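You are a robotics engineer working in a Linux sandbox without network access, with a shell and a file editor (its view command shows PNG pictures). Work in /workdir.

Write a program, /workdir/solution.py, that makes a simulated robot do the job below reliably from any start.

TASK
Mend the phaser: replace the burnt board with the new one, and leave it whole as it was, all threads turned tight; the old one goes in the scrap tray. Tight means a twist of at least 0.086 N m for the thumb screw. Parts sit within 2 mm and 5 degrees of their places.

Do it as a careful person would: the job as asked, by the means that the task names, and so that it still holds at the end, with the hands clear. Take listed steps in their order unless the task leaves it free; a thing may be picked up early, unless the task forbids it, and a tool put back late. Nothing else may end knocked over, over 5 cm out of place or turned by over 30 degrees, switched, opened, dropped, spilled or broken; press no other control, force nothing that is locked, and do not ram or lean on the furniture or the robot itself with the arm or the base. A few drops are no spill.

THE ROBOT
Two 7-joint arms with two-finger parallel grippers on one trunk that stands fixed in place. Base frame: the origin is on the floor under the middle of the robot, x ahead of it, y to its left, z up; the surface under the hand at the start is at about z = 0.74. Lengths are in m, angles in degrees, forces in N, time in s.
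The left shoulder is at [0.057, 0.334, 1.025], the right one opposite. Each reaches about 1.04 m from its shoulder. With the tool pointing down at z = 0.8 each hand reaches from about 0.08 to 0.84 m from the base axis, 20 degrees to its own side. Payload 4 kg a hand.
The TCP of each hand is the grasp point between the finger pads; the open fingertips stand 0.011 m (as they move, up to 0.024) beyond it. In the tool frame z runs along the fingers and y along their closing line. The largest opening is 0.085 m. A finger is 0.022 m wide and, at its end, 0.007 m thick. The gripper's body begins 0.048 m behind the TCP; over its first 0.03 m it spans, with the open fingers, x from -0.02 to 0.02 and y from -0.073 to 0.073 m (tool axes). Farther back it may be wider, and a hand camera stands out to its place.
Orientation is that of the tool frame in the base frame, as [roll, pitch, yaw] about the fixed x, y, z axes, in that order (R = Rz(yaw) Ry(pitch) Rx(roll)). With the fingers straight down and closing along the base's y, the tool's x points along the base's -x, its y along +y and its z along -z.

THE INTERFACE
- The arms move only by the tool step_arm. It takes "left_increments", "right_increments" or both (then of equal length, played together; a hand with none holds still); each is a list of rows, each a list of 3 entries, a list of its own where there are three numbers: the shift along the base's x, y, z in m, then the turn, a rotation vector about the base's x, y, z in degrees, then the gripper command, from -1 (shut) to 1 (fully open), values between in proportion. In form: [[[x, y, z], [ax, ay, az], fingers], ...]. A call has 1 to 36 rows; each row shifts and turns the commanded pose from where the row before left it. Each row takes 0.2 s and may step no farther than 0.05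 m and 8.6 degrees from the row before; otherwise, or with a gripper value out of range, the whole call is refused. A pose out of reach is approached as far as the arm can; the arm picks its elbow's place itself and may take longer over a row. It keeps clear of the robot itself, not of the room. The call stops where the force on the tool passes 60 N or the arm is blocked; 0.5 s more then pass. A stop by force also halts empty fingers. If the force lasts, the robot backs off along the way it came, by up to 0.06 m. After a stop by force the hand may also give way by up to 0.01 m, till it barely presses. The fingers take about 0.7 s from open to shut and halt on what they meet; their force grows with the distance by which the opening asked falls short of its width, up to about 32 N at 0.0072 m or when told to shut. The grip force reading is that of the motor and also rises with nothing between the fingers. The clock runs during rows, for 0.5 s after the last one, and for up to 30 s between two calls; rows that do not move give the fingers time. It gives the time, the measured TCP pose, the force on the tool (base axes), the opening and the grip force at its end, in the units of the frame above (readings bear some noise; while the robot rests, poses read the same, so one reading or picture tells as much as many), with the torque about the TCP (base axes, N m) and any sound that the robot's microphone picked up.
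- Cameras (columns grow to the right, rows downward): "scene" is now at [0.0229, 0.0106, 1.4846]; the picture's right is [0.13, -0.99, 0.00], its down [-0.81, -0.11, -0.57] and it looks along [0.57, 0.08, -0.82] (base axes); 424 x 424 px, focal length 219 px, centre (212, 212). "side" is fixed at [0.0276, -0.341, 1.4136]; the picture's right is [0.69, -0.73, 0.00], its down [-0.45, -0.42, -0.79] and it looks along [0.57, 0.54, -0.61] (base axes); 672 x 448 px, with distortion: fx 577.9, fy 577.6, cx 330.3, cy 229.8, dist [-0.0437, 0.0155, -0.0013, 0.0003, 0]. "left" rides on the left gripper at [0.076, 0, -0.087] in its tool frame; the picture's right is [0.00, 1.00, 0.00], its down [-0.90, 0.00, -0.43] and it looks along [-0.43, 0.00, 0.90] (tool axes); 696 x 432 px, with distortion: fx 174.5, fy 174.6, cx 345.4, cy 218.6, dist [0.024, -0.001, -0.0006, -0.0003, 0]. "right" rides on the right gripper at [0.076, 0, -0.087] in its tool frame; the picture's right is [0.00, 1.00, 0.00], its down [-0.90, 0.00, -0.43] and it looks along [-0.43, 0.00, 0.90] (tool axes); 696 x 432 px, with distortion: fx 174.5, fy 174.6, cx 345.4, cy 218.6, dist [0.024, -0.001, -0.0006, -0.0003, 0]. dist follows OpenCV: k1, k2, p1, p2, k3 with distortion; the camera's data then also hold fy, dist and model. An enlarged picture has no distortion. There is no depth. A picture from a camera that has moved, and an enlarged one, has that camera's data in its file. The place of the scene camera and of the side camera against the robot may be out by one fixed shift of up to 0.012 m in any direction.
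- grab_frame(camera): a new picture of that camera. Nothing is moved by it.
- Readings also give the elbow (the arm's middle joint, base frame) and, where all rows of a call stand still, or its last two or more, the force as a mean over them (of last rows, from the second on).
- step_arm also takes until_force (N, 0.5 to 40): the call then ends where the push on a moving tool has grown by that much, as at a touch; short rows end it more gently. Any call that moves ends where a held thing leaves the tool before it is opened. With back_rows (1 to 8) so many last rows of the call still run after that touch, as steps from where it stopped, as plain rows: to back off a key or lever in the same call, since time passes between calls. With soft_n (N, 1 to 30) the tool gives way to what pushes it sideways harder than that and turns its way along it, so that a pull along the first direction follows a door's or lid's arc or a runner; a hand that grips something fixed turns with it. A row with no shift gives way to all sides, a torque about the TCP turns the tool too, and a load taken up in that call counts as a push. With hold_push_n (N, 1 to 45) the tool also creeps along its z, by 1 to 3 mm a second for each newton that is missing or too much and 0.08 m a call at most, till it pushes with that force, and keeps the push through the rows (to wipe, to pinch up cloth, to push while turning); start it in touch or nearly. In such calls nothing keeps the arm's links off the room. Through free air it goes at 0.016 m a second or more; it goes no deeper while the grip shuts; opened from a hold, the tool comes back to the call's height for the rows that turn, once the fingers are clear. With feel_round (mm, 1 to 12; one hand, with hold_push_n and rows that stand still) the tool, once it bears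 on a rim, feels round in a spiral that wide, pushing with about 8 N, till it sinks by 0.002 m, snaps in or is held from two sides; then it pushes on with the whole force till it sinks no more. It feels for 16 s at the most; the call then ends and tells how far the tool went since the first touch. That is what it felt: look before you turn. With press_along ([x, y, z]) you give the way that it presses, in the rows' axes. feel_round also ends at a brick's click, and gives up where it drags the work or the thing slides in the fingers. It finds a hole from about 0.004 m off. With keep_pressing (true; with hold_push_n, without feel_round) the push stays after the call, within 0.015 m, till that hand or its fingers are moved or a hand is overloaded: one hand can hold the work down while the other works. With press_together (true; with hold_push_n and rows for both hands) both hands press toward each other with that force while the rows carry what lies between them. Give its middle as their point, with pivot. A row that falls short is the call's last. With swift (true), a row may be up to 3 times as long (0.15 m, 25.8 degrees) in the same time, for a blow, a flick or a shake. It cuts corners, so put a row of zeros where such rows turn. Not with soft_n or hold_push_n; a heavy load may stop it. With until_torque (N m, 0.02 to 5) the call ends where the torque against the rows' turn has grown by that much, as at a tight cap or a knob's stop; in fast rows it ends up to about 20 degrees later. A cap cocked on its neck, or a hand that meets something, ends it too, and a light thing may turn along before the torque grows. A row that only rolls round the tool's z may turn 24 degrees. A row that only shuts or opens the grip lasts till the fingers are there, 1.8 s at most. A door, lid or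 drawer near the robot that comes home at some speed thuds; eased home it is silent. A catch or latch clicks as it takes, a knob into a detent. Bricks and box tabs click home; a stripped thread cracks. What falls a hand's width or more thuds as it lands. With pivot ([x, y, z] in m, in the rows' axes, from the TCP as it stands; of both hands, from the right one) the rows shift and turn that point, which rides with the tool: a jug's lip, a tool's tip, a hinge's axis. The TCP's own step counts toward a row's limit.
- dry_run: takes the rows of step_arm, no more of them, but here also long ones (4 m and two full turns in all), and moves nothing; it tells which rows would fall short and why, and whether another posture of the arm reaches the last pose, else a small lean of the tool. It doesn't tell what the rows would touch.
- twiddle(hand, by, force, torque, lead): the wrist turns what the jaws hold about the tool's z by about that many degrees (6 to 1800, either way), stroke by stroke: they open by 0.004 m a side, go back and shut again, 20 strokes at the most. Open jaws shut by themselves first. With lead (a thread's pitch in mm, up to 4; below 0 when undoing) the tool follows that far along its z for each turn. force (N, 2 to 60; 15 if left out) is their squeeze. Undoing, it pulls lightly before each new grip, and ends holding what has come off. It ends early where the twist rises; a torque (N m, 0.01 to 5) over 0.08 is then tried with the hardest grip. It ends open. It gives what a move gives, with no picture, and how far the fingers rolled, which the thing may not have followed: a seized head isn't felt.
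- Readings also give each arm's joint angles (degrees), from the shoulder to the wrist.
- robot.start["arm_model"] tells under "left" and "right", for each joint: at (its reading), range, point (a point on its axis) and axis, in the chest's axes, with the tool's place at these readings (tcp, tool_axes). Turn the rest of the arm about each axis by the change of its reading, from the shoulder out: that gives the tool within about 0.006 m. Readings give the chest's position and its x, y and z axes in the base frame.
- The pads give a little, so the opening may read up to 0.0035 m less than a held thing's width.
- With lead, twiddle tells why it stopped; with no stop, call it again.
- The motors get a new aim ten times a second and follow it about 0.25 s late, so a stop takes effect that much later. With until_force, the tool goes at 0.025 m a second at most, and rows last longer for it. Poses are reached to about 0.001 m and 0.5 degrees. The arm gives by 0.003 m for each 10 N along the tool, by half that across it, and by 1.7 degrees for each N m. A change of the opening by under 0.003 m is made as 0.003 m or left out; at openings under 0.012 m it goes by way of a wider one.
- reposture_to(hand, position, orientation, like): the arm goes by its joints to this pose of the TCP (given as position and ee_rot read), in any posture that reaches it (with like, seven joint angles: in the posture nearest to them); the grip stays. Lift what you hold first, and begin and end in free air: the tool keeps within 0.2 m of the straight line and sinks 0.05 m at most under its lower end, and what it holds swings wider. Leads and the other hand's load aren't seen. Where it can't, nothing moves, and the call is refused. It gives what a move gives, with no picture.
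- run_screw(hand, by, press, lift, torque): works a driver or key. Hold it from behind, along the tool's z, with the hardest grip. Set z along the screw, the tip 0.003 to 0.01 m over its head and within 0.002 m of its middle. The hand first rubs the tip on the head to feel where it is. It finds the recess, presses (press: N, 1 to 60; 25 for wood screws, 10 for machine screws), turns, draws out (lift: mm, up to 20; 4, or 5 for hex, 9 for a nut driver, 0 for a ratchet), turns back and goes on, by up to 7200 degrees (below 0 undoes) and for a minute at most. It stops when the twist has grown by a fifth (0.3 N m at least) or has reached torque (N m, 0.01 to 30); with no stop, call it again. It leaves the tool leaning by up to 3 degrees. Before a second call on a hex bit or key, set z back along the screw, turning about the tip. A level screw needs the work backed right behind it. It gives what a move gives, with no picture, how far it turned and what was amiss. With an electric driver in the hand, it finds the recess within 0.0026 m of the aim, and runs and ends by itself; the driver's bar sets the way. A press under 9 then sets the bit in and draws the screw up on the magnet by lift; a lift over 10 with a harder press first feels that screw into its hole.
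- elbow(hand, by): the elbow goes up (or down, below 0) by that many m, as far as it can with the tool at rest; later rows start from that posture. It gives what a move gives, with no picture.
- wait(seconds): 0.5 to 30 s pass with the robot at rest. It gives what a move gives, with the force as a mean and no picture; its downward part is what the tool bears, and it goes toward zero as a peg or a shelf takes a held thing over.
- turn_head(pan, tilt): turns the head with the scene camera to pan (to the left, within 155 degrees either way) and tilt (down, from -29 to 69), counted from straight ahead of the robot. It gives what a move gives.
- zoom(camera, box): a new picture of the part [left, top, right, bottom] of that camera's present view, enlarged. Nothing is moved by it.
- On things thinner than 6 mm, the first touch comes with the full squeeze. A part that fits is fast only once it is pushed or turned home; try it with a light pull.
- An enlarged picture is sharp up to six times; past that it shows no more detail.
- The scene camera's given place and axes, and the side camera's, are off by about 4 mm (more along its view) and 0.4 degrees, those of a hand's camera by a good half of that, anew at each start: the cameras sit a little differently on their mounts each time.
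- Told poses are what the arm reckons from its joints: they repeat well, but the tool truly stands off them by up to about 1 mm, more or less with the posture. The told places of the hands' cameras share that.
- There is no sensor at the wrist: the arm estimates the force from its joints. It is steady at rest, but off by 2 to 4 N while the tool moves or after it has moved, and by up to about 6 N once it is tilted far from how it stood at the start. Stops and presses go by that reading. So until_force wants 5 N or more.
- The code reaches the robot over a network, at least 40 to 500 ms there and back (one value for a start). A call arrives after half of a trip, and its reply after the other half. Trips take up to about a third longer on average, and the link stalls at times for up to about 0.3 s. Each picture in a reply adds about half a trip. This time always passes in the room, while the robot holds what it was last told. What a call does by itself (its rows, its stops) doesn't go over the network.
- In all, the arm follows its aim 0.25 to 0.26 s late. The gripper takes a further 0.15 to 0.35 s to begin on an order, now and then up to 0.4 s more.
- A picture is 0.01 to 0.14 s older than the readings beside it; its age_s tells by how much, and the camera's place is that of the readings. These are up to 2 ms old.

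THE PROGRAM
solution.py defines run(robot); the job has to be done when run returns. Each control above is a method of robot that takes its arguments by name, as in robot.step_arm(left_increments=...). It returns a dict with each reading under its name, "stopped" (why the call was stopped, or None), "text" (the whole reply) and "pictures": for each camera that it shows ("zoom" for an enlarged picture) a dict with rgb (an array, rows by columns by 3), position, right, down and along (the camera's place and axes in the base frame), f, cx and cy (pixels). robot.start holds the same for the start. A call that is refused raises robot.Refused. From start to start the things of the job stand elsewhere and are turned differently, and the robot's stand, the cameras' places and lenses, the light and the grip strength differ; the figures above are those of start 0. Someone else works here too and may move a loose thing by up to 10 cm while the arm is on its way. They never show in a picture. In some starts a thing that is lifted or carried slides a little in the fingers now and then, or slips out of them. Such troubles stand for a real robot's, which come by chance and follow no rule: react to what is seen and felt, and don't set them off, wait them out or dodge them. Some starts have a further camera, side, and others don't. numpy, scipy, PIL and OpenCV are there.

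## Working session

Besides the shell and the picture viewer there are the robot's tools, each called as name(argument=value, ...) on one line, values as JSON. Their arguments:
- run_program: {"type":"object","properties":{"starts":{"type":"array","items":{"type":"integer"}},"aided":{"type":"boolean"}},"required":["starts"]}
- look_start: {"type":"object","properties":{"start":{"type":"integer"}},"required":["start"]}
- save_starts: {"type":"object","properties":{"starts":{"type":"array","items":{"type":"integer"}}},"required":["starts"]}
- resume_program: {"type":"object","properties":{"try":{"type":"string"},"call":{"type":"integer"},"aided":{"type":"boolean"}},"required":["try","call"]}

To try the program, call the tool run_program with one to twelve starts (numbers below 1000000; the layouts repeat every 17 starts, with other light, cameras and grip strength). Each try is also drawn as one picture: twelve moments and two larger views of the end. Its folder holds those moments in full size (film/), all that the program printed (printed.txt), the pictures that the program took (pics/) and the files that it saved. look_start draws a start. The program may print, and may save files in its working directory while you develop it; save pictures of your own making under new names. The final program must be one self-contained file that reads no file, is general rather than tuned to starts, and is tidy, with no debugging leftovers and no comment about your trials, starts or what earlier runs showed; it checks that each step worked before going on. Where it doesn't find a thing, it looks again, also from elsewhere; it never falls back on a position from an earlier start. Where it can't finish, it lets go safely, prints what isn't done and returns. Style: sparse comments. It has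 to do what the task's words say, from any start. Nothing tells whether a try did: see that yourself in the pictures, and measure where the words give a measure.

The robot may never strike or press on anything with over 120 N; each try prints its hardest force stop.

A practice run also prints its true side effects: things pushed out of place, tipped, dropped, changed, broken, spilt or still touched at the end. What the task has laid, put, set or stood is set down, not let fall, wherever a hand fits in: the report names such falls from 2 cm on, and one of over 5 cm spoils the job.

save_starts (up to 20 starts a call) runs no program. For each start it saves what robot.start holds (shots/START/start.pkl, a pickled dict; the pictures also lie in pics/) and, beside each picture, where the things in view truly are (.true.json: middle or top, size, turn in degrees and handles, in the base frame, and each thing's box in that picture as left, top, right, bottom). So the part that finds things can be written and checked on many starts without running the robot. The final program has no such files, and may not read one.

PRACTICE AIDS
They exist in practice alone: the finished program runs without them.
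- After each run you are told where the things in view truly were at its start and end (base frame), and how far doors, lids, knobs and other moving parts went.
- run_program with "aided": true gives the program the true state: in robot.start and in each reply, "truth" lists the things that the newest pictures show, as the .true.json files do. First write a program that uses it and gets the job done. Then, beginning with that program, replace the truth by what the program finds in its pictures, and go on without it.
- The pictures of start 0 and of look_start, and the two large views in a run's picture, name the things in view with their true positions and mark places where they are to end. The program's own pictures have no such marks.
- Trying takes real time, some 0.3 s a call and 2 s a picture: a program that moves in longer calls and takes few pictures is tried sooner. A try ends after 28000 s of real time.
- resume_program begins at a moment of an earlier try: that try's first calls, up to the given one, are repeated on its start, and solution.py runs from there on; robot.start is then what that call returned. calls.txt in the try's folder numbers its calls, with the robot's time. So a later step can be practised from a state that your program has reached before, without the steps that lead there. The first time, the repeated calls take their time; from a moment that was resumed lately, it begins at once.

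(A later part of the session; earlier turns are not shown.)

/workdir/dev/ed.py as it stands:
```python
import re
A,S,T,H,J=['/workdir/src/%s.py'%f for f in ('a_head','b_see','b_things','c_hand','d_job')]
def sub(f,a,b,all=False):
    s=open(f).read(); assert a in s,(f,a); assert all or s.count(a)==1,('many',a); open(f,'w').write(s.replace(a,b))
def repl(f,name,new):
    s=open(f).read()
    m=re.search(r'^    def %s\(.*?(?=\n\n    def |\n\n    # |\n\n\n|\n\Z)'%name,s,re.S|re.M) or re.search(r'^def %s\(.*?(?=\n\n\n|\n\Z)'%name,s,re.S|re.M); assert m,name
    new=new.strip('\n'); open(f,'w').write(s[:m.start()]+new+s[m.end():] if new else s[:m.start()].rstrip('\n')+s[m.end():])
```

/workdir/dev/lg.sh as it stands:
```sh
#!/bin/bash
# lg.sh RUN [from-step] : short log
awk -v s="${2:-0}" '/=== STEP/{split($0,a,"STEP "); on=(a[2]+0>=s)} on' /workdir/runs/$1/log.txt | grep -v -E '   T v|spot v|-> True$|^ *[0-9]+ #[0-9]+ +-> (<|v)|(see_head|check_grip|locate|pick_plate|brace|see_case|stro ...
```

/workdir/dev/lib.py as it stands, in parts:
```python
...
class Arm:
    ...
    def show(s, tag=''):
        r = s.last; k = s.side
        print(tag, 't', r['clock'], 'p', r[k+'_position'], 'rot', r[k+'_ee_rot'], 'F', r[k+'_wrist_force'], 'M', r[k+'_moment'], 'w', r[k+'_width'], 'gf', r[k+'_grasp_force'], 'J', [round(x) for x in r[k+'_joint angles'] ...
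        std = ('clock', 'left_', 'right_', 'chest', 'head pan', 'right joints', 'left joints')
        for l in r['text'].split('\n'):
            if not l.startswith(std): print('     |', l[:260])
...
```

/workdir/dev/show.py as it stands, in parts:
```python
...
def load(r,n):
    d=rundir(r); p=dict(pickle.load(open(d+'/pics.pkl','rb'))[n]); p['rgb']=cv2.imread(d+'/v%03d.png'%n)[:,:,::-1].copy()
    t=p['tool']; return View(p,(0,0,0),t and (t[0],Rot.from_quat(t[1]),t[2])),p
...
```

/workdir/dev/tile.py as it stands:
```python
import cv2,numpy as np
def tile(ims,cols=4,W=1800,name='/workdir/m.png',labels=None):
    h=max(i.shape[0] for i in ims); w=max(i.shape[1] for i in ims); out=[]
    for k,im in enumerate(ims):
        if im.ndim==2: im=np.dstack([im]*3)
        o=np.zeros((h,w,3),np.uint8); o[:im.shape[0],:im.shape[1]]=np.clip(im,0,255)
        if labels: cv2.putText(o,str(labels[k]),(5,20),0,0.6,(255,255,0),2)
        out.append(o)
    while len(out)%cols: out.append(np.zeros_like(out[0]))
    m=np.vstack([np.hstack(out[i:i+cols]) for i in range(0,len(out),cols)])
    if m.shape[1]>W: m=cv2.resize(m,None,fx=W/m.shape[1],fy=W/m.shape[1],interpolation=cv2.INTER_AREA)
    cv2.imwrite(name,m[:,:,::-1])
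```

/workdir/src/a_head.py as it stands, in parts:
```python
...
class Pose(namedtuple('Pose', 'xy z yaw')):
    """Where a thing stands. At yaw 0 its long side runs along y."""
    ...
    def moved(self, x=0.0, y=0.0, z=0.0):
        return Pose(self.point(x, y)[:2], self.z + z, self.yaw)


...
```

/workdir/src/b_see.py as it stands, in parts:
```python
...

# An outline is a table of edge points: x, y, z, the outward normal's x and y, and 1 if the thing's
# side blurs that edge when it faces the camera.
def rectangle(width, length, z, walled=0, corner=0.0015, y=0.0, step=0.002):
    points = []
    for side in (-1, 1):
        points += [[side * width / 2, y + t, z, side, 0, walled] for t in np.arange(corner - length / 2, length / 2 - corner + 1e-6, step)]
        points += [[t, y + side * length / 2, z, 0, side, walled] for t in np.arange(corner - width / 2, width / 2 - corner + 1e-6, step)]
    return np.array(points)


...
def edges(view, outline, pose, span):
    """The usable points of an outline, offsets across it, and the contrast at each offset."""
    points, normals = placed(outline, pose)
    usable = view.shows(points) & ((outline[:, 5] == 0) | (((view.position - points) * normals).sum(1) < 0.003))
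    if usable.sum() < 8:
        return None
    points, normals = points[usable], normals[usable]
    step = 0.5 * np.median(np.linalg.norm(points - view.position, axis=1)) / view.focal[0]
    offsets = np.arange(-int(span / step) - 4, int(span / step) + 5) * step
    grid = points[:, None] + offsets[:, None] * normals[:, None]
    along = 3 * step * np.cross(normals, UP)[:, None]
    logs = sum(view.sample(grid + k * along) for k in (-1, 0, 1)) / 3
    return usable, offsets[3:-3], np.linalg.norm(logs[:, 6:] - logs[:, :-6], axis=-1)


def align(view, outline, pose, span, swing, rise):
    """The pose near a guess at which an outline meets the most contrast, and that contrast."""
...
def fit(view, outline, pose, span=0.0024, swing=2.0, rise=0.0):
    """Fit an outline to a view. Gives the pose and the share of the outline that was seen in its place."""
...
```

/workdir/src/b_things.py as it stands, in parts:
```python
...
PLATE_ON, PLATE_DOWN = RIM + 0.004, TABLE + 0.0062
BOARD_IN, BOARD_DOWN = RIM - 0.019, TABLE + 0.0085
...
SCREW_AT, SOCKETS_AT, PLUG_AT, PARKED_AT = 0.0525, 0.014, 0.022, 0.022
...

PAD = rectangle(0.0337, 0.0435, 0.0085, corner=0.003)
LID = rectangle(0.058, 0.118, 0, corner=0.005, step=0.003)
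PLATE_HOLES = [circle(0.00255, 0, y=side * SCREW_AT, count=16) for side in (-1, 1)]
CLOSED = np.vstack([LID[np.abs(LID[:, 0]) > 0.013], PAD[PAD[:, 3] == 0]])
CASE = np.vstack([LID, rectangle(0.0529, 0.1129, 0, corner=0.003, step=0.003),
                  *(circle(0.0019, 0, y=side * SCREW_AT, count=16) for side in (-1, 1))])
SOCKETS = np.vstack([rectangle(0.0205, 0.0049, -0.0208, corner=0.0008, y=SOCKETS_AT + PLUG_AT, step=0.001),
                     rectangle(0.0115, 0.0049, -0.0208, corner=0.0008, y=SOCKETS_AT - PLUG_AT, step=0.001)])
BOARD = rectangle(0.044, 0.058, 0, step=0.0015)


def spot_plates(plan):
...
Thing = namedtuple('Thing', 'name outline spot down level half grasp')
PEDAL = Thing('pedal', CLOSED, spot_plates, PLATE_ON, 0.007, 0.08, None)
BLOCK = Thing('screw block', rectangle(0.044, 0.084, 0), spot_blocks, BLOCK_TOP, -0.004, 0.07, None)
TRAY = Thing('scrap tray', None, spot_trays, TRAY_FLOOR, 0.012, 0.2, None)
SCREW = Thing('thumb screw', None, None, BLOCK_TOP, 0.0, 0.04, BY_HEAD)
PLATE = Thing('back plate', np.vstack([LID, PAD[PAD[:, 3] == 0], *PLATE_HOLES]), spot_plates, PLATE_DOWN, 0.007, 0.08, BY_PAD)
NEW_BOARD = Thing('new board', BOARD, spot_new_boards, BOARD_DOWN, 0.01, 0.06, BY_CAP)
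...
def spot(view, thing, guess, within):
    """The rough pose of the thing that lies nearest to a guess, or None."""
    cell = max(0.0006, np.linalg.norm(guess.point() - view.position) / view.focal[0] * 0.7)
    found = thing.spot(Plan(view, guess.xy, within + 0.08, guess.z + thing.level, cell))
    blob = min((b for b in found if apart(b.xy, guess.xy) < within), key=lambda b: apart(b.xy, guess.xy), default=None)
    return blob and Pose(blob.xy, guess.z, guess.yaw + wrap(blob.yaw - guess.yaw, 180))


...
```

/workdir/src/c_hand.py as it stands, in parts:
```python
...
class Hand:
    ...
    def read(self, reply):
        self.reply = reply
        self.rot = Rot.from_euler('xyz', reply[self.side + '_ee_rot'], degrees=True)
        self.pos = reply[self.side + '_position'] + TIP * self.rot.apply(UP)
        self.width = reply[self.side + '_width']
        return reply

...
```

View /workdir/m.png

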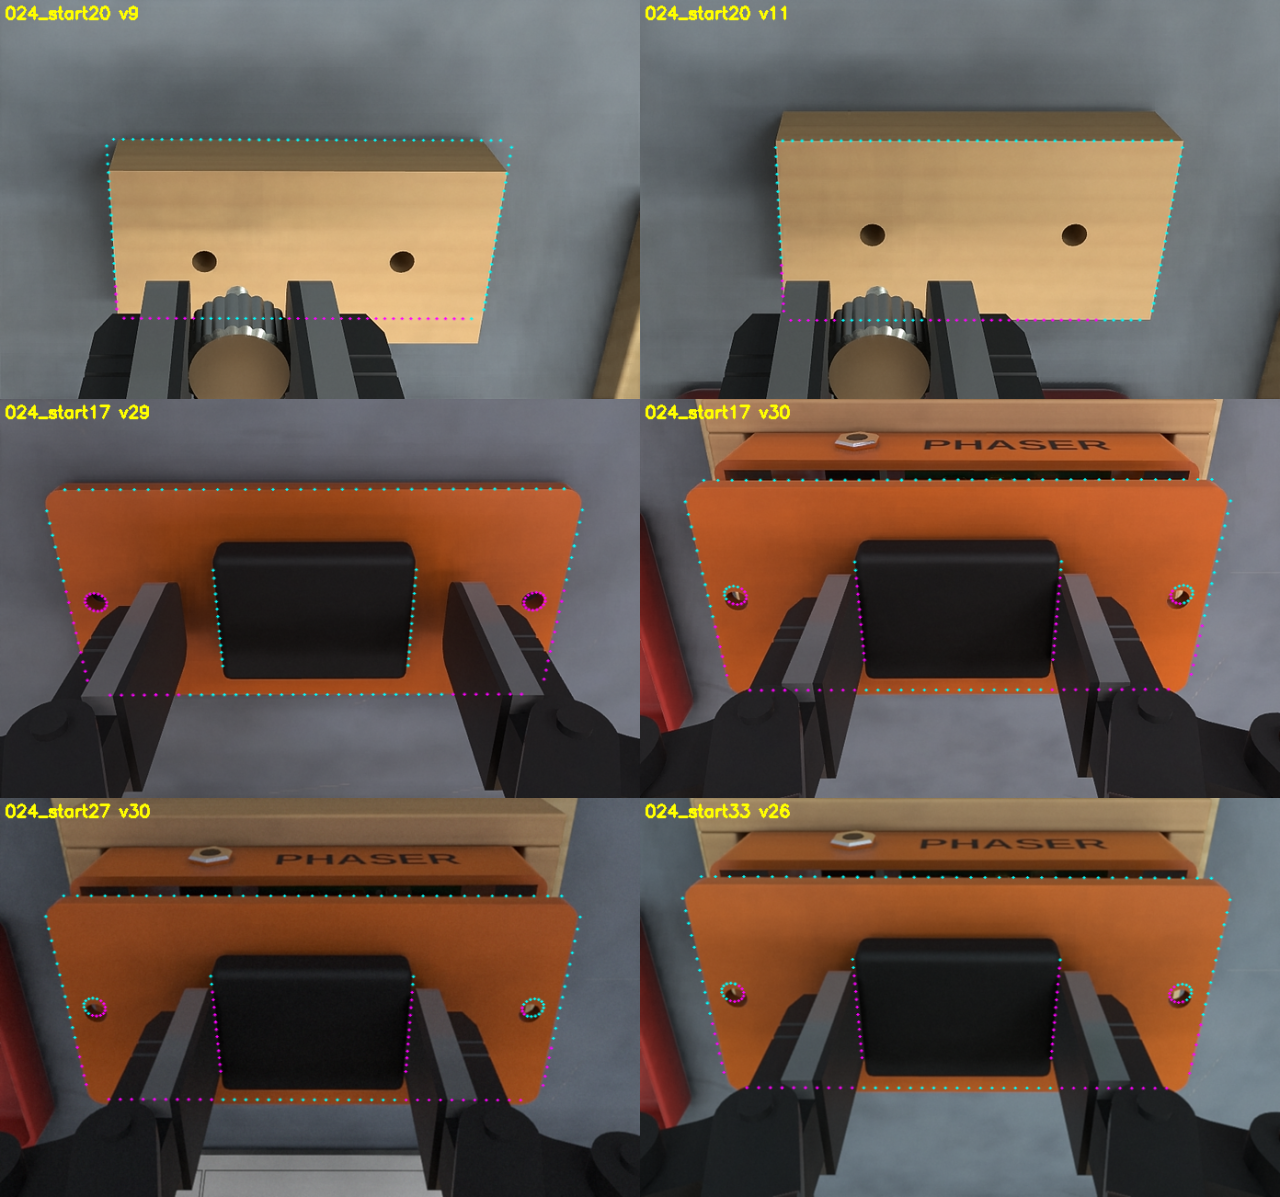

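```bash
cd /workdir && cat > /tmp/e.py <<'E'
exec(open('/workdir/dev/ed.py').read())
sub(S,"""# An outline is a table of edge points: x, y, z, the outward normal's x and y, and 1 if the thing's
# side blurs that edge when it faces the camera.
def rectangle(width, length, z, walled=0, corner=0.0015, y=0.0, step=0.002):""","""# An outline is a table of edge points: x, y, z, the outward normal's x and y, and a flag:
# 1 if the edge only shows when it faces the camera, -1 if only when it faces away.
def rectangle(width, length, z, facing=0, corner=0.0015, y=0.0, step=0.002):""")
sub(S,"0, walled] for","0, facing] for"); sub(S,"side, walled] for","side, facing] for")
repl(S,'circle','''
def slab(width, length, thickness, **shape):
    """The silhouette of a flat thing: its far edges at the top, its near ones at the bottom."""
    return np.vstack([rectangle(width, length, 0, -1, **shape), rectangle(width, length, -thickness, 1, **shape)])


def circle(radius, z, y=0.0, count=32):
    angle = np.arange(count) * 2 * np.pi / count
    return np.array([[radius * c, y + radius * s, z, c, s, 0] for c, s in zip(np.cos(angle), np.sin(angle))])
''')
sub(S,"((outline[:, 5] == 0) | (((view.position - points) * normals).sum(1) < 0.003))","(outline[:, 5] * ((view.position - points) * normals).sum(1) >= 0)")
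E
python /tmp/e.py && cat > dev/t7.py <<'E'
exec(open('/workdir/dev/show.py').read().split("if __name__")[0])
import collections
res=collections.defaultdict(list)
for d in sorted(glob.glob('/workdir/runs/024_*')):
    r=d.split('/')[-1]; P=pickle.load(open(d+'/pics.pkl','rb'))
    for n,p in enumerate(P):
        for o,g,f,q in p['fits']:
            f=Pose(*f); g=Pose(*g)
            if len(o)==168 and abs(f.z-PLATE_ON)>0.002:
                v,_=load(r,n); key='plate hand' if f.z>0.8 else 'plate table far' if v.position[2]>0.9 else 'plate table near'
                res[key,'old'].append([q,*(f.xy-g.xy)*1000])
                for t in (0.003,0.0035,0.004):
                    a,b=fit(v,np.vstack([slab(0.058,0.118,t,corner=0.005,step=0.003),PAD[PAD[:,3]==0],*PLATE_HOLES]),g,0.004,6); res[key,t].append([b,*(a.xy-g.xy)*1000])
            if len(o)==130 and abs(f.z-BOARD_IN)>0.002 and abs(f.z-0.7525)>0.001:
                v,_=load(r,n); key='board hand' if f.z>0.8 else 'board table far' if v.position[2]>0.9 else 'board table near'
                res[key,'old'].append([q,*(f.xy-g.xy)*1000])
                for t in (0.001,0.0016,0.002,0.0025):
                    a,b=fit(v,slab(0.044,0.058,t,step=0.0015),g,0.004,6); res[key,t].append([b,*(a.xy-g.xy)*1000])
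for k in sorted(res,key=str):
    a=np.array(res[k]); print(k,len(a),'q min %.2f'%a[:,0].min(),'mean',a.mean(0),'sd',a.std(0))
E
python dev/t7.py
```

```text
('board hand', 'old') 14 q min 0.44 mean [ 0.65 -0.03  0.14] sd [0.13 0.85 0.34]
('board hand', 0.001) 14 q min 0.55 mean [ 0.73 -0.09  0.11] sd [0.11 0.78 0.41]
('board hand', 0.0016) 14 q min 0.54 mean [ 0.77 -0.04  0.09] sd [0.13 0.73 0.33]
('board hand', 0.002) 14 q min 0.49 mean [0.71 0.07 0.08] sd [0.12 0.7  0.33]
('board hand', 0.0025) 14 q min 0.46 mean [0.65 0.32 0.09] sd [0.08 0.54 0.36]
('board table far', 'old') 14 q min 0.62 mean [ 0.72  0.02 -0.1 ] sd [0.06 0.11 0.14]
('board table far', 0.001) 14 q min 0.45 mean [ 0.6   0.06 -0.09] sd [0.08 0.13 0.13]
('board table far', 0.0016) 14 q min 0.37 mean [ 0.52  0.12 -0.11] sd [0.11 0.21 0.18]
('board table far', 0.002) 14 q min 0.39 mean [ 0.52  0.13 -0.13] sd [0.08 0.22 0.19]
('board table far', 0.0025) 14 q min 0.35 mean [ 0.46  0.27 -0.13] sd [0.08 0.31 0.22]
('board table near', 'old') 14 q min 0.51 mean [ 0.68  0.21 -0.07] sd [0.11 0.36 0.45]
('board table near', 0.001) 14 q min 0.42 mean [ 0.62  0.18 -0.03] sd [0.12 0.41 0.44]
('board table near', 0.0016) 14 q min 0.23 mean [ 0.71  0.17 -0.06] sd [0.16 0.3  0.36]
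('board table near', 0.002) 14 q min 0.36 mean [ 0.63  0.13 -0.07] sd [0.14 0.3  0.29]
('board table near', 0.0025) 14 q min 0.36 mean [ 0.53 -0.02 -0.18] sd [0.11 0.51 0.29]
('plate hand', 'old') 12 q min 0.35 mean [ 0.55 -0.65  0.2 ] sd [0.15 0.77 0.5 ]
('plate hand', 0.003) 12 q min 0.32 mean [ 0.53 -0.36  0.22] sd [0.09 0.32 0.52]
('plate hand', 0.0035) 12 q min 0.45 mean [ 0.62 -0.21  0.23] sd [0.09 0.31 0.53]
('plate hand', 0.004) 12 q min 0.42 mean [ 0.58 -0.04  0.18] sd [0.11 0.3  0.49]
('plate table far', 'old') 17 q min 0.38 mean [0.69 0.77 0.03] sd [0.13 0.16 0.11]
('plate table far', 0.003) 17 q min 0.37 mean [0.57 0.69 0.03] sd [0.1  0.16 0.11]
('plate table far', 0.0035) 17 q min 0.43 mean [0.66 0.72 0.03] sd [0.12 0.14 0.11]
('plate table far', 0.004) 17 q min 0.58 mean [0.71 0.78 0.03] sd [0.09 0.15 0.11]
('plate table near', 'old') 13 q min 0.00 mean [ 0.56  0.02 -0.13] sd [0.2  0.21 0.81]
('plate table near', 0.003) 13 q min 0.00 mean [ 0.57 -0.22 -0.11] sd [0.18 0.66 0.78]
('plate table near', 0.0035) 13 q min 0.00 mean [ 0.59  0.07 -0.14] sd [0.2  0.97 0.8 ]
('plate table near', 0.004) 13 q min 0.00 mean [ 0.55  0.16 -0.15] sd [0.19 0.65 0.85]
```

```bash
cd /workdir && dev/lg.sh 024_start27 8 | cut -c1-150 | sed -n '1,28p' | grep -v settled; grep -n "T v3[2-6]" runs/024_start27/log.txt | cut -c1-200; python dev/show.py c3 024_start27 30 31 32 33 34 35
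```

```text
 454 #184 === STEP 8 put the plate on
 454 #184 put_plate_on 
 468 #189 fit v27 244 <699.1 -60.5 807.5 y-0.1> q0.68 from <699.3 -61.1 807.5 y0.2>
 471 #192 fit v28 168 <545.9 -61.8 746.2 y-0.3> q0.64 from <545.3 -61.5 746.2 y0.0>
 471 #192 pick R back plate <545.9 -61.8 746.2 y-0.3> -0.3168 [0.0000 0.0000]
 476 #195 * r uf8 [545.5 -62.1 747.8] [-179.9, -0.1, 180.0] F [1.0, -1.5, 1.0] w 0.0605 
 476 #196 fit v29 168 <546.0 -61.1 746.2 y-0.3> q0.45 from <545.9 -61.8 746.2 y-0.3>
 487 #204 fit v30 168 <697.8 -58.8 823.0 y-0.3> q0.35 from <699.6 -60.1 823.0 y-0.1>
 487 #204 -> False
 487 #204 put_back R <545.9 -61.8 746.2 y-0.3>
 487 #204 set_down R <545.9 -61.8 746.2 y-0.3>
 494 #207 * r uf6 [546.8 -60.3 747.9] [-179.9, -0.1, 179.7] F [-1.6, -2.0, 1.4] w 0.0439 STOP
 496 #209 -> False
 496 #209 -> False
 496 #209 put_plate_on 
 499 #211 fit v31 244 <698.9 -60.5 807.5 y-0.0> q0.69 from <699.1 -60.5 807.5 y-0.1>
 502 #214 fit v32 168 <546.3 -60.9 746.2 y-0.4> q0.61 from <545.3 -60.9 746.2 y-0.0>
 502 #214 pick R back plate <546.3 -60.9 746.2 y-0.4> -0.3874 [0.0000 0.0000]
 507 #217 * r uf8 [545.9 -61.3 748.3] [-180.0, 0.2, 179.7] F [1.2, -2.1, 1.4] w 0.0601 
 507 #218 fit v33 168 <546.7 -63.6 746.2 y-3.4> q0.00 from <546.3 -60.9 746.2 y-0.4>
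 508 #219 -> False
 508 #219 -> False
 508 #219 -> False
 508 #219 put_plate_on 
 510 #221 fit v34 244 <698.9 -60.5 807.5 y-0.0> q0.69 from <698.9 -60.5 807.5 y-0.0>
 516 #227 fit v37 168 <519.0 -127.0 746.2 y-0.4> q0.71 from <518.3 -126.9 746.2 y-0.0>
 516 #227 pick R back plate <519.0 -127.0 746.2 y-0.4> -0.369 [0.0000 0.0000]
219:  502 #214        T v32 back 547 -61 748 y0 t0; new 699 -46 792 y0 t2; thumb 656 -207 759 y190 t0; thumb 655 -252 759 y177 t0; burnt 751 -242 756 y0 t0; phaser 699 -60 783 y0 t0; screw 656 -229 74
225:  507 #218        T v33 back 520 -127 748 y0 t0; new 699 -46 792 y0 t2; thumb 656 -207 759 y190 t0; thumb 655 -252 759 y177 t0; burnt 751 -242 756 y0 t0; phaser 699 -60 783 y0 t0; screw 656 -229 7
232:  510 #221       T v34 back 520 -127 748 y0 t0; new 699 -46 792 y0 t2; thumb 656 -207 759 y190 t0; thumb 655 -252 759 y177 t0; burnt 751 -242 756 y0 t0; phaser 699 -60 783 y0 t0; screw 656 -229 74
237:  514 #224        T v35 back 520 -127 748 y0 t0; new 699 -46 792 y0 t2; thumb 656 -207 759 y190 t0; thumb 655 -252 759 y177 t0; burnt 751 -242 756 y0 t0; phaser 699 -60 783 y0 t0; screw 656 -229 7
239:  514 #225        T v36 back 520 -127 748 y0 t0; new 699 -46 792 y0 t2; thumb 656 -207 759 y190 t0; thumb 655 -252 759 y177 t0; phaser 699 -60 783 y0 t0; screw 656 -229 749 y0 t0
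```

View /workdir/m.png

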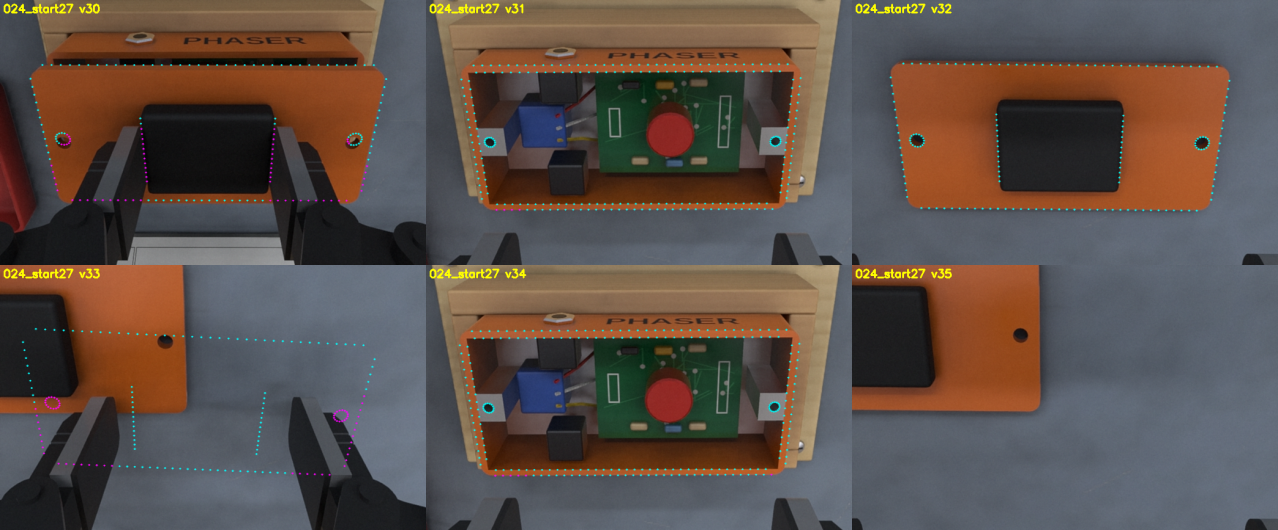

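```bash
cd /workdir && dev/lg.sh 024_start27 7 | cut -c1-150 | sed -n '5,22p'; for s in 29 21 26 23; do dev/lg.sh 024_start$s 7 | cut -c1-150 | grep -B5 -A2 "probe.* 24" | grep -v probe; done; grep -h "T v" runs/024_start*/log.txt | grep -o "new [0-9]* [-0-9]* 79[0-9] y[-0-9]* t[0-9]*" | awk '{print $4,$6}' | sort | uniq -c
```

```text
 408 #154 fit v23 74 <699.3 -61.1 807.5 y0.2> q0.72 from <699.3 -61.1 807.5 y0.2>
 410 #156 fit v24 130 <715.3 140.9 748.5 y-76.2> q0.72 from <715.3 141.0 748.5 y-76.0>
 410 #156 pick L new board <715.3 140.9 748.5 y-76.2> 103.8 [-6.7970 -1.6734]
 417 #160 * l uf8 [713.7 142.9 750.7] [179.8, -7.2, -75.9] F [1.0, -1.7, 0.3] w 0.0284 
 417 #161 fit v25 130 <715.7 140.0 748.5 y-76.0> q0.51 from <715.3 140.9 748.5 y-76.2>
 421 #165 settled [-0.2 -0.8 -0.2] lean [-6.8 -1.7] yaw 103.8 J [22, 64, 24, 52, -31, 66, 77]
 427 #169 fit v26 130 <700.6 -47.6 823.4 y-0.5> q0.60 from <699.0 -47.3 823.4 y0.2>
 427 #169 plug_in L <699.3 -47.1 788.5 y0.2>
 430 #171 settled [-0.2 -0.1 -0.4] lean [ 0.1 -7. ] yaw 180.8 J [41, 71, 40, 29, -35, 79, -23]
 432 #172 pressed [698.7 -47.1 797.3] aim [698.2 -47.2 795.2] F [0.5, 0.2, 3.9]
 439 #174 pressed [699.1 -47. 795.3] aim [698.2 -47.2 788.7] F [-0.3, 0.9, 9.5]
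 441 #175 pressed [699.6 -47.2 794.5] aim [698.2 -47.2 784.7] F [-0.8, 0.8, 12.2]
 444 #178 probe L [0.6993 -0.0471 0.8040] 24
 451 #181 * l uf24 [697.4 -45.9 806.6] [177.2, -4.9, 0.7] F [-4.5, 4.6, 15.7] w 0.0 
 452 #182 * l {} [697. -46.1 806.5] [177.2, -4.7, 0.8] F [1.0, -0.1, 0.3] w 0.0 heard: snap
 453 #183 -> 0.001603
 454 #184 === STEP 8 put the plate on
 454 #184 put_plate_on 
 418 #155 plug_in L <600.6 -46.0 788.5 y0.1>
 424 #160 settled [ 0.3 0.1 -0.2] lean [0. 0.] yaw 0.3 J [47, 62, 35, 51, -31, 75, 159]
 426 #161 pressed [602. -46. 797.3] aim [601.6 -46. 795.4] F [-0.5, -0.3, 4.5]
 434 #163 pressed [602.1 -45.3 796.2] aim [601.6 -46. 788.9] F [-2.2, 1.7, 13.5]
 436 #164 pressed [602. -45.4 796. ] aim [601.6 -46. 784.9] F [-5.2, 3.0, 18.0]
 446 #170 * l uf24 [601.4 -46.7 804. ] [-180.0, 0.4, -179.3] F [-0.8, 2.5, 15.0] w 0.0 heard: snap
 448 #172 -> 0.0002002
 683 #295 pressed [698.8 -45.7 796.5] aim [697.9 -46. 788.5] F [-0.1, -1.8, 10.2]
 688 #298 settled [ 0.3 0.1 -0.8] lean [0. 0.] yaw 0.4 J [31, 69, 30, 32, -28, 83, 165]
 690 #299 pressed [699.7 -45.1 797.3] aim [698.8 -44.9 795. ] F [1.0, -0.3, 4.7]
 698 #301 pressed [699.6 -44.6 796. ] aim [698.8 -44.9 788.5] F [-3.1, -2.2, 12.3]
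 700 #302 pressed [699.7 -44.6 796. ] aim [698.8 -44.9 784.5] F [-4.7, -2.9, 16.1]
 711 #308 * r uf24 [699.4 -45.9 803. ] [180.0, 0.1, -179.8] F [-3.1, -1.1, 13.1] w 0.0 heard: snap
 713 #310 -> -0.0009
 464 #154 plug_in R <700.2 -95.9 788.5 y0.0>
 472 #159 settled [ 0.5 -0.9 -0.7] lean [0. 0.] yaw 0.2 J [27, 64, 24, 42, -22, 77, 169]
 474 #160 pressed [699.7 -96.4 797.5] aim [699.6 -95.8 795.5] F [-0.3, -1.7, 3.9]
 483 #162 pressed [699.8 -96.3 795.4] aim [699.6 -95.8 789. ] F [-1.7, -1.8, 10.2]
 485 #163 pressed [699.9 -96. 794.5] aim [699.6 -95.8 785. ] F [-1.7, -2.7, 14.0]
 497 #169 * r uf24 [700.9 -95.8 803.8] [179.6, 0.3, -179.7] F [-2.9, -2.0, 12.2] w 0.0 heard: snap
 499 #171 -> -0.0002998
 596 #232 pressed [652.5 53.2 798.1] aim [651.7 52.8 789.3] F [-4.1, -1.7, 11.7]
 600 #235 settled [ 0.2 0.2 -0.1] lean [0. 0.] yaw -1.1 J [36, 69, 17, 29, -16, 83, 150]
 602 #236 pressed [650.2 52.9 798.3] aim [649.6 52.8 795.8] F [-1.7, 2.9, 1.9]
 610 #238 pressed [650.6 52.8 796.4] aim [649.6 52.8 789.3] F [-2.9, 1.3, 8.2]
 612 #239 pressed [650.8 52.9 795.5] aim [649.6 52.8 785.3] F [-3.5, -0.1, 11.6]
 623 #245 * r uf24 [651.5 52.9 803.5] [179.6, 0.3, 178.9] F [-2.7, -0.4, 11.2] w 0.0 heard: snap
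 625 #247 -> -0.0006
    156 792 t0
     24 792 t2
```

```bash
cd /workdir && grep -h "fit v.* 130 <.* 752.5" runs/024_*/log.txt | cut -c1-110 | awk '{print $6,$7,$9,$10,"|",$12,$13}' && cat > /tmp/e.py <<'E'
exec(open('/workdir/dev/ed.py').read())
sub(T,"""PAD = rectangle(0.0337, 0.0435, 0.0085, corner=0.003)
""","""PAD = rectangle(0.0337, 0.0435, 0.0085, corner=0.003)
PAD_ENDS = PAD[PAD[:, 3] == 0]
HOLE = circle(0.00255, 0, count=16)
""")
sub(T,"PLATE_HOLES = [circle(0.00255, 0, y=side * SCREW_AT, count=16) for side in (-1, 1)]\n","")
sub(T,"CLOSED = np.vstack([LID[np.abs(LID[:, 0]) > 0.013], PAD[PAD[:, 3] == 0]])\n","""LOOSE_LID = np.vstack([slab(0.058, 0.118, 0.004, corner=0.005, step=0.003), PAD_ENDS, *pair(HOLE, SCREW_AT)])
CLOSED = np.vstack([LID[np.abs(LID[:, 0]) > 0.013], PAD_ENDS])
""")
sub(T,"""CASE = np.vstack([LID, rectangle(0.0529, 0.1129, 0, corner=0.003, step=0.003),
                  *(circle(0.0019, 0, y=side * SCREW_AT, count=16) for side in (-1, 1))])
""","""CASE = np.vstack([LID, rectangle(0.0529, 0.1129, 0, corner=0.003, step=0.003), *pair(circle(0.0019, 0, count=16), SCREW_AT)])
""")
sub(T,"BOARD = rectangle(0.044, 0.058, 0, step=0.0015)\n","""BOARD = rectangle(0.044, 0.058, 0, step=0.0015)
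DRILLED = np.vstack([rectangle(0.044, 0.084, 0), rectangle(0.044, 0.084, -0.018, 1), *pair(HOLE, PARKED_AT)])
""")
sub(T,"Thing('screw block', rectangle(0.044, 0.084, 0),","Thing('screw block', DRILLED,")
sub(T,"np.vstack([LID, PAD[PAD[:, 3] == 0], *PLATE_HOLES]), spot_plates","LOOSE_LID, spot_plates")
repl(S,'circle','''
def circle(radius, z, count=32):
    angle = np.arange(count) * 2 * np.pi / count
    return np.array([[radius * c, radius * s, z, c, s, 0] for c, s in zip(np.cos(angle), np.sin(angle))])


def pair(outline, y):
    return [outline + [0, side * y, 0, 0, 0, 0] for side in (-1, 1)]
''')
repl(T,'measure','''
def measure(view, thing, guess, rise=0.0):
    """The exact pose of a thing in a close view, or None."""
    rough = spot(view, thing, guess, 0.04)
    if rough is None:
        return None
    if thing.outline is BOARD:
        span = 0.004 if thing is NEW_BOARD else 0.012
        rough = max((align(view, BOARD, rough._replace(yaw=yaw), span, 4, 0) for yaw in range(-90, 90, 9)), key=lambda r: r[1])[0]
    elif thing is BLOCK:
        rough = align(view, DRILLED, rough, 0.009, 4, 0)[0]
    pose, share = fit(view, thing.outline, rough, 0.003, 2, rise)
    return pose if share > (0.35 if thing is PEDAL else 0.5) else None
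''')
E
python /tmp/e.py && cat > dev/t8.py <<'E'
exec(open('/workdir/dev/show.py').read().split("if __name__")[0])
for d in sorted(glob.glob('/workdir/runs/024_*')):
    r=d.split('/')[-1]; P=pickle.load(open(d+'/pics.pkl','rb')); out=[]
    for n,p in enumerate(P):
        for o,g,f,q in p['fits']:
            if len(o)==124:
                v,_=load(r,n); g=Pose(*g); t=[np.array(t['centre'][:2]) for t in p['truth'] if t['name']=='screw block'][0]
                a=measure(v,BLOCK,g); b=fit(v,DRILLED,a or g)[1]; h=[fit(v,HOLE,(a or g).moved(0,s*PARKED_AT),0.002,0)[1] for s in (-1,1)]
                out.append('%s q%.2f h%.1f %.1f'%(a and np.round((a.xy-t)*1000,1),b,*h))
    print(r[4:],*out,sep=' | ')
E
python dev/t8.py
```

```text
<597.9 -142.8 y-0.0> q0.63 | <598.7 -143.0
<599.0 -242.8 y0.3> q0.53 | <599.6 -243.2
<645.4 -193.8 y-0.2> q0.66 | <645.7 -193.6
<741.9 -242.8 y0.6> q0.69 | <742.2 -242.8
<701.8 -143.8 y-0.1> q0.48 | <701.8 -143.5
<745.7 -293.0 y0.1> q0.70 | <746.2 -292.8
<750.2 -241.9 y-0.0> q0.50 | <750.4 -242.1
<601.4 -243.0 y0.0> q0.71 | <601.4 -243.3
<645.3 -243.1 y-7.4> q0.67 | <646.2 -243.0
<708.4 -93.7 y-1.1> q0.45 | <708.6 -93.0
<597.8 -193.5 y-6.6> q0.10 | <599.9 -193.1
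start17 | [-0.6  0.3] q0.67 h0.8 0.7 | [-0.1  0.3] q0.72 h0.0 1.0 | [-0.5  0.3] q0.72 h0.0 0.0 | [-0.8  0.3] q0.75 h0.0 0.9
start18
start19 | [-0.3  0.1] q0.67 h0.7 0.9 | [-0.4 -0.2] q0.69 h0.0 0.8 | [ 0.2 -0.2] q0.77 h0.0 0.0 | [-0.  -0.2] q0.79 h0.0 0.9
start20 | [ 0.6 -1.2] q0.80 h0.7 0.9 | [ 0.9 -1. ] q0.80 h0.9 0.9 | [ 1.  -1.1] q0.80 h0.0 1.0 | [ 0.9 -1.2] q0.68 h0.0 0.0 | [ 0.9 -1.3] q0.86 h0.0 1.0
start21 | [-0.2  0.8] q0.80 h0.0 0.9 | [-1.1  0.7] q0.80 h0.9 0.8 | [-0.8  0.6] q0.77 h0.0 0.9 | [ 0.2 -0.4] q0.70 h0.0 0.0 | [ 0.1 -0.1] q0.77 h0.0 0.7
start23 | [ 0.1 -0.7] q0.81 h0.8 0.9 | [0.1 0.6] q0.67 h0.0 1.0 | [0.3 0.8] q0.72 h0.0 0.0 | [-0.  -0.4] q0.83 h0.0 0.8
start26 | [ 0.  -0.5] q0.80 h0.8 0.8 | [0.  0.1] q0.80 h0.0 0.8 | [ 0.3 -0. ] q0.79 h0.0 0.0 | [ 0.  -0.1] q0.80 h0.0 0.9
start27 | [-0.3  0.1] q0.64 h0.8 0.9 | [-0.6  0.4] q0.73 h0.0 0.9 | [-1.  -0.5] q0.71 h0.0 0.0 | [-0.9 -0.4] q0.70 h0.0 0.9
start28 | [-0.1  0.5] q0.78 h0.9 0.9 | [0.1 0.6] q0.85 h0.0 0.9 | [0.2 0.7] q0.78 h0.0 0.0 | [0.2 0.5] q0.83 h0.0 1.0
start29 | [-0.3 -0.5] q0.70 h0.8 0.8 | [-0.3 -0.7] q0.78 h0.0 0.8 | [ 0.2 -0.8] q0.73 h0.0 0.0 | [ 0.5 -0.5] q0.80 h0.0 0.7
start30 | [-0.3  0.1] q0.64 h1.0 1.0 | [-0.9 -0. ] q0.74 h0.0 0.9 | [-0.9  0.1] q0.72 h0.0 0.0 | [-0.2  0.6] q0.68 h0.0 0.9
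start33 | [-1.1  0.1] q0.72 h0.8 0.9 | [-0.7  0.2] q0.66 h0.0 0.9 | [-1.1  0.2] q0.63 h0.0 0.0 | [-0.9 -0.1] q0.75 h0.0 0.8
```

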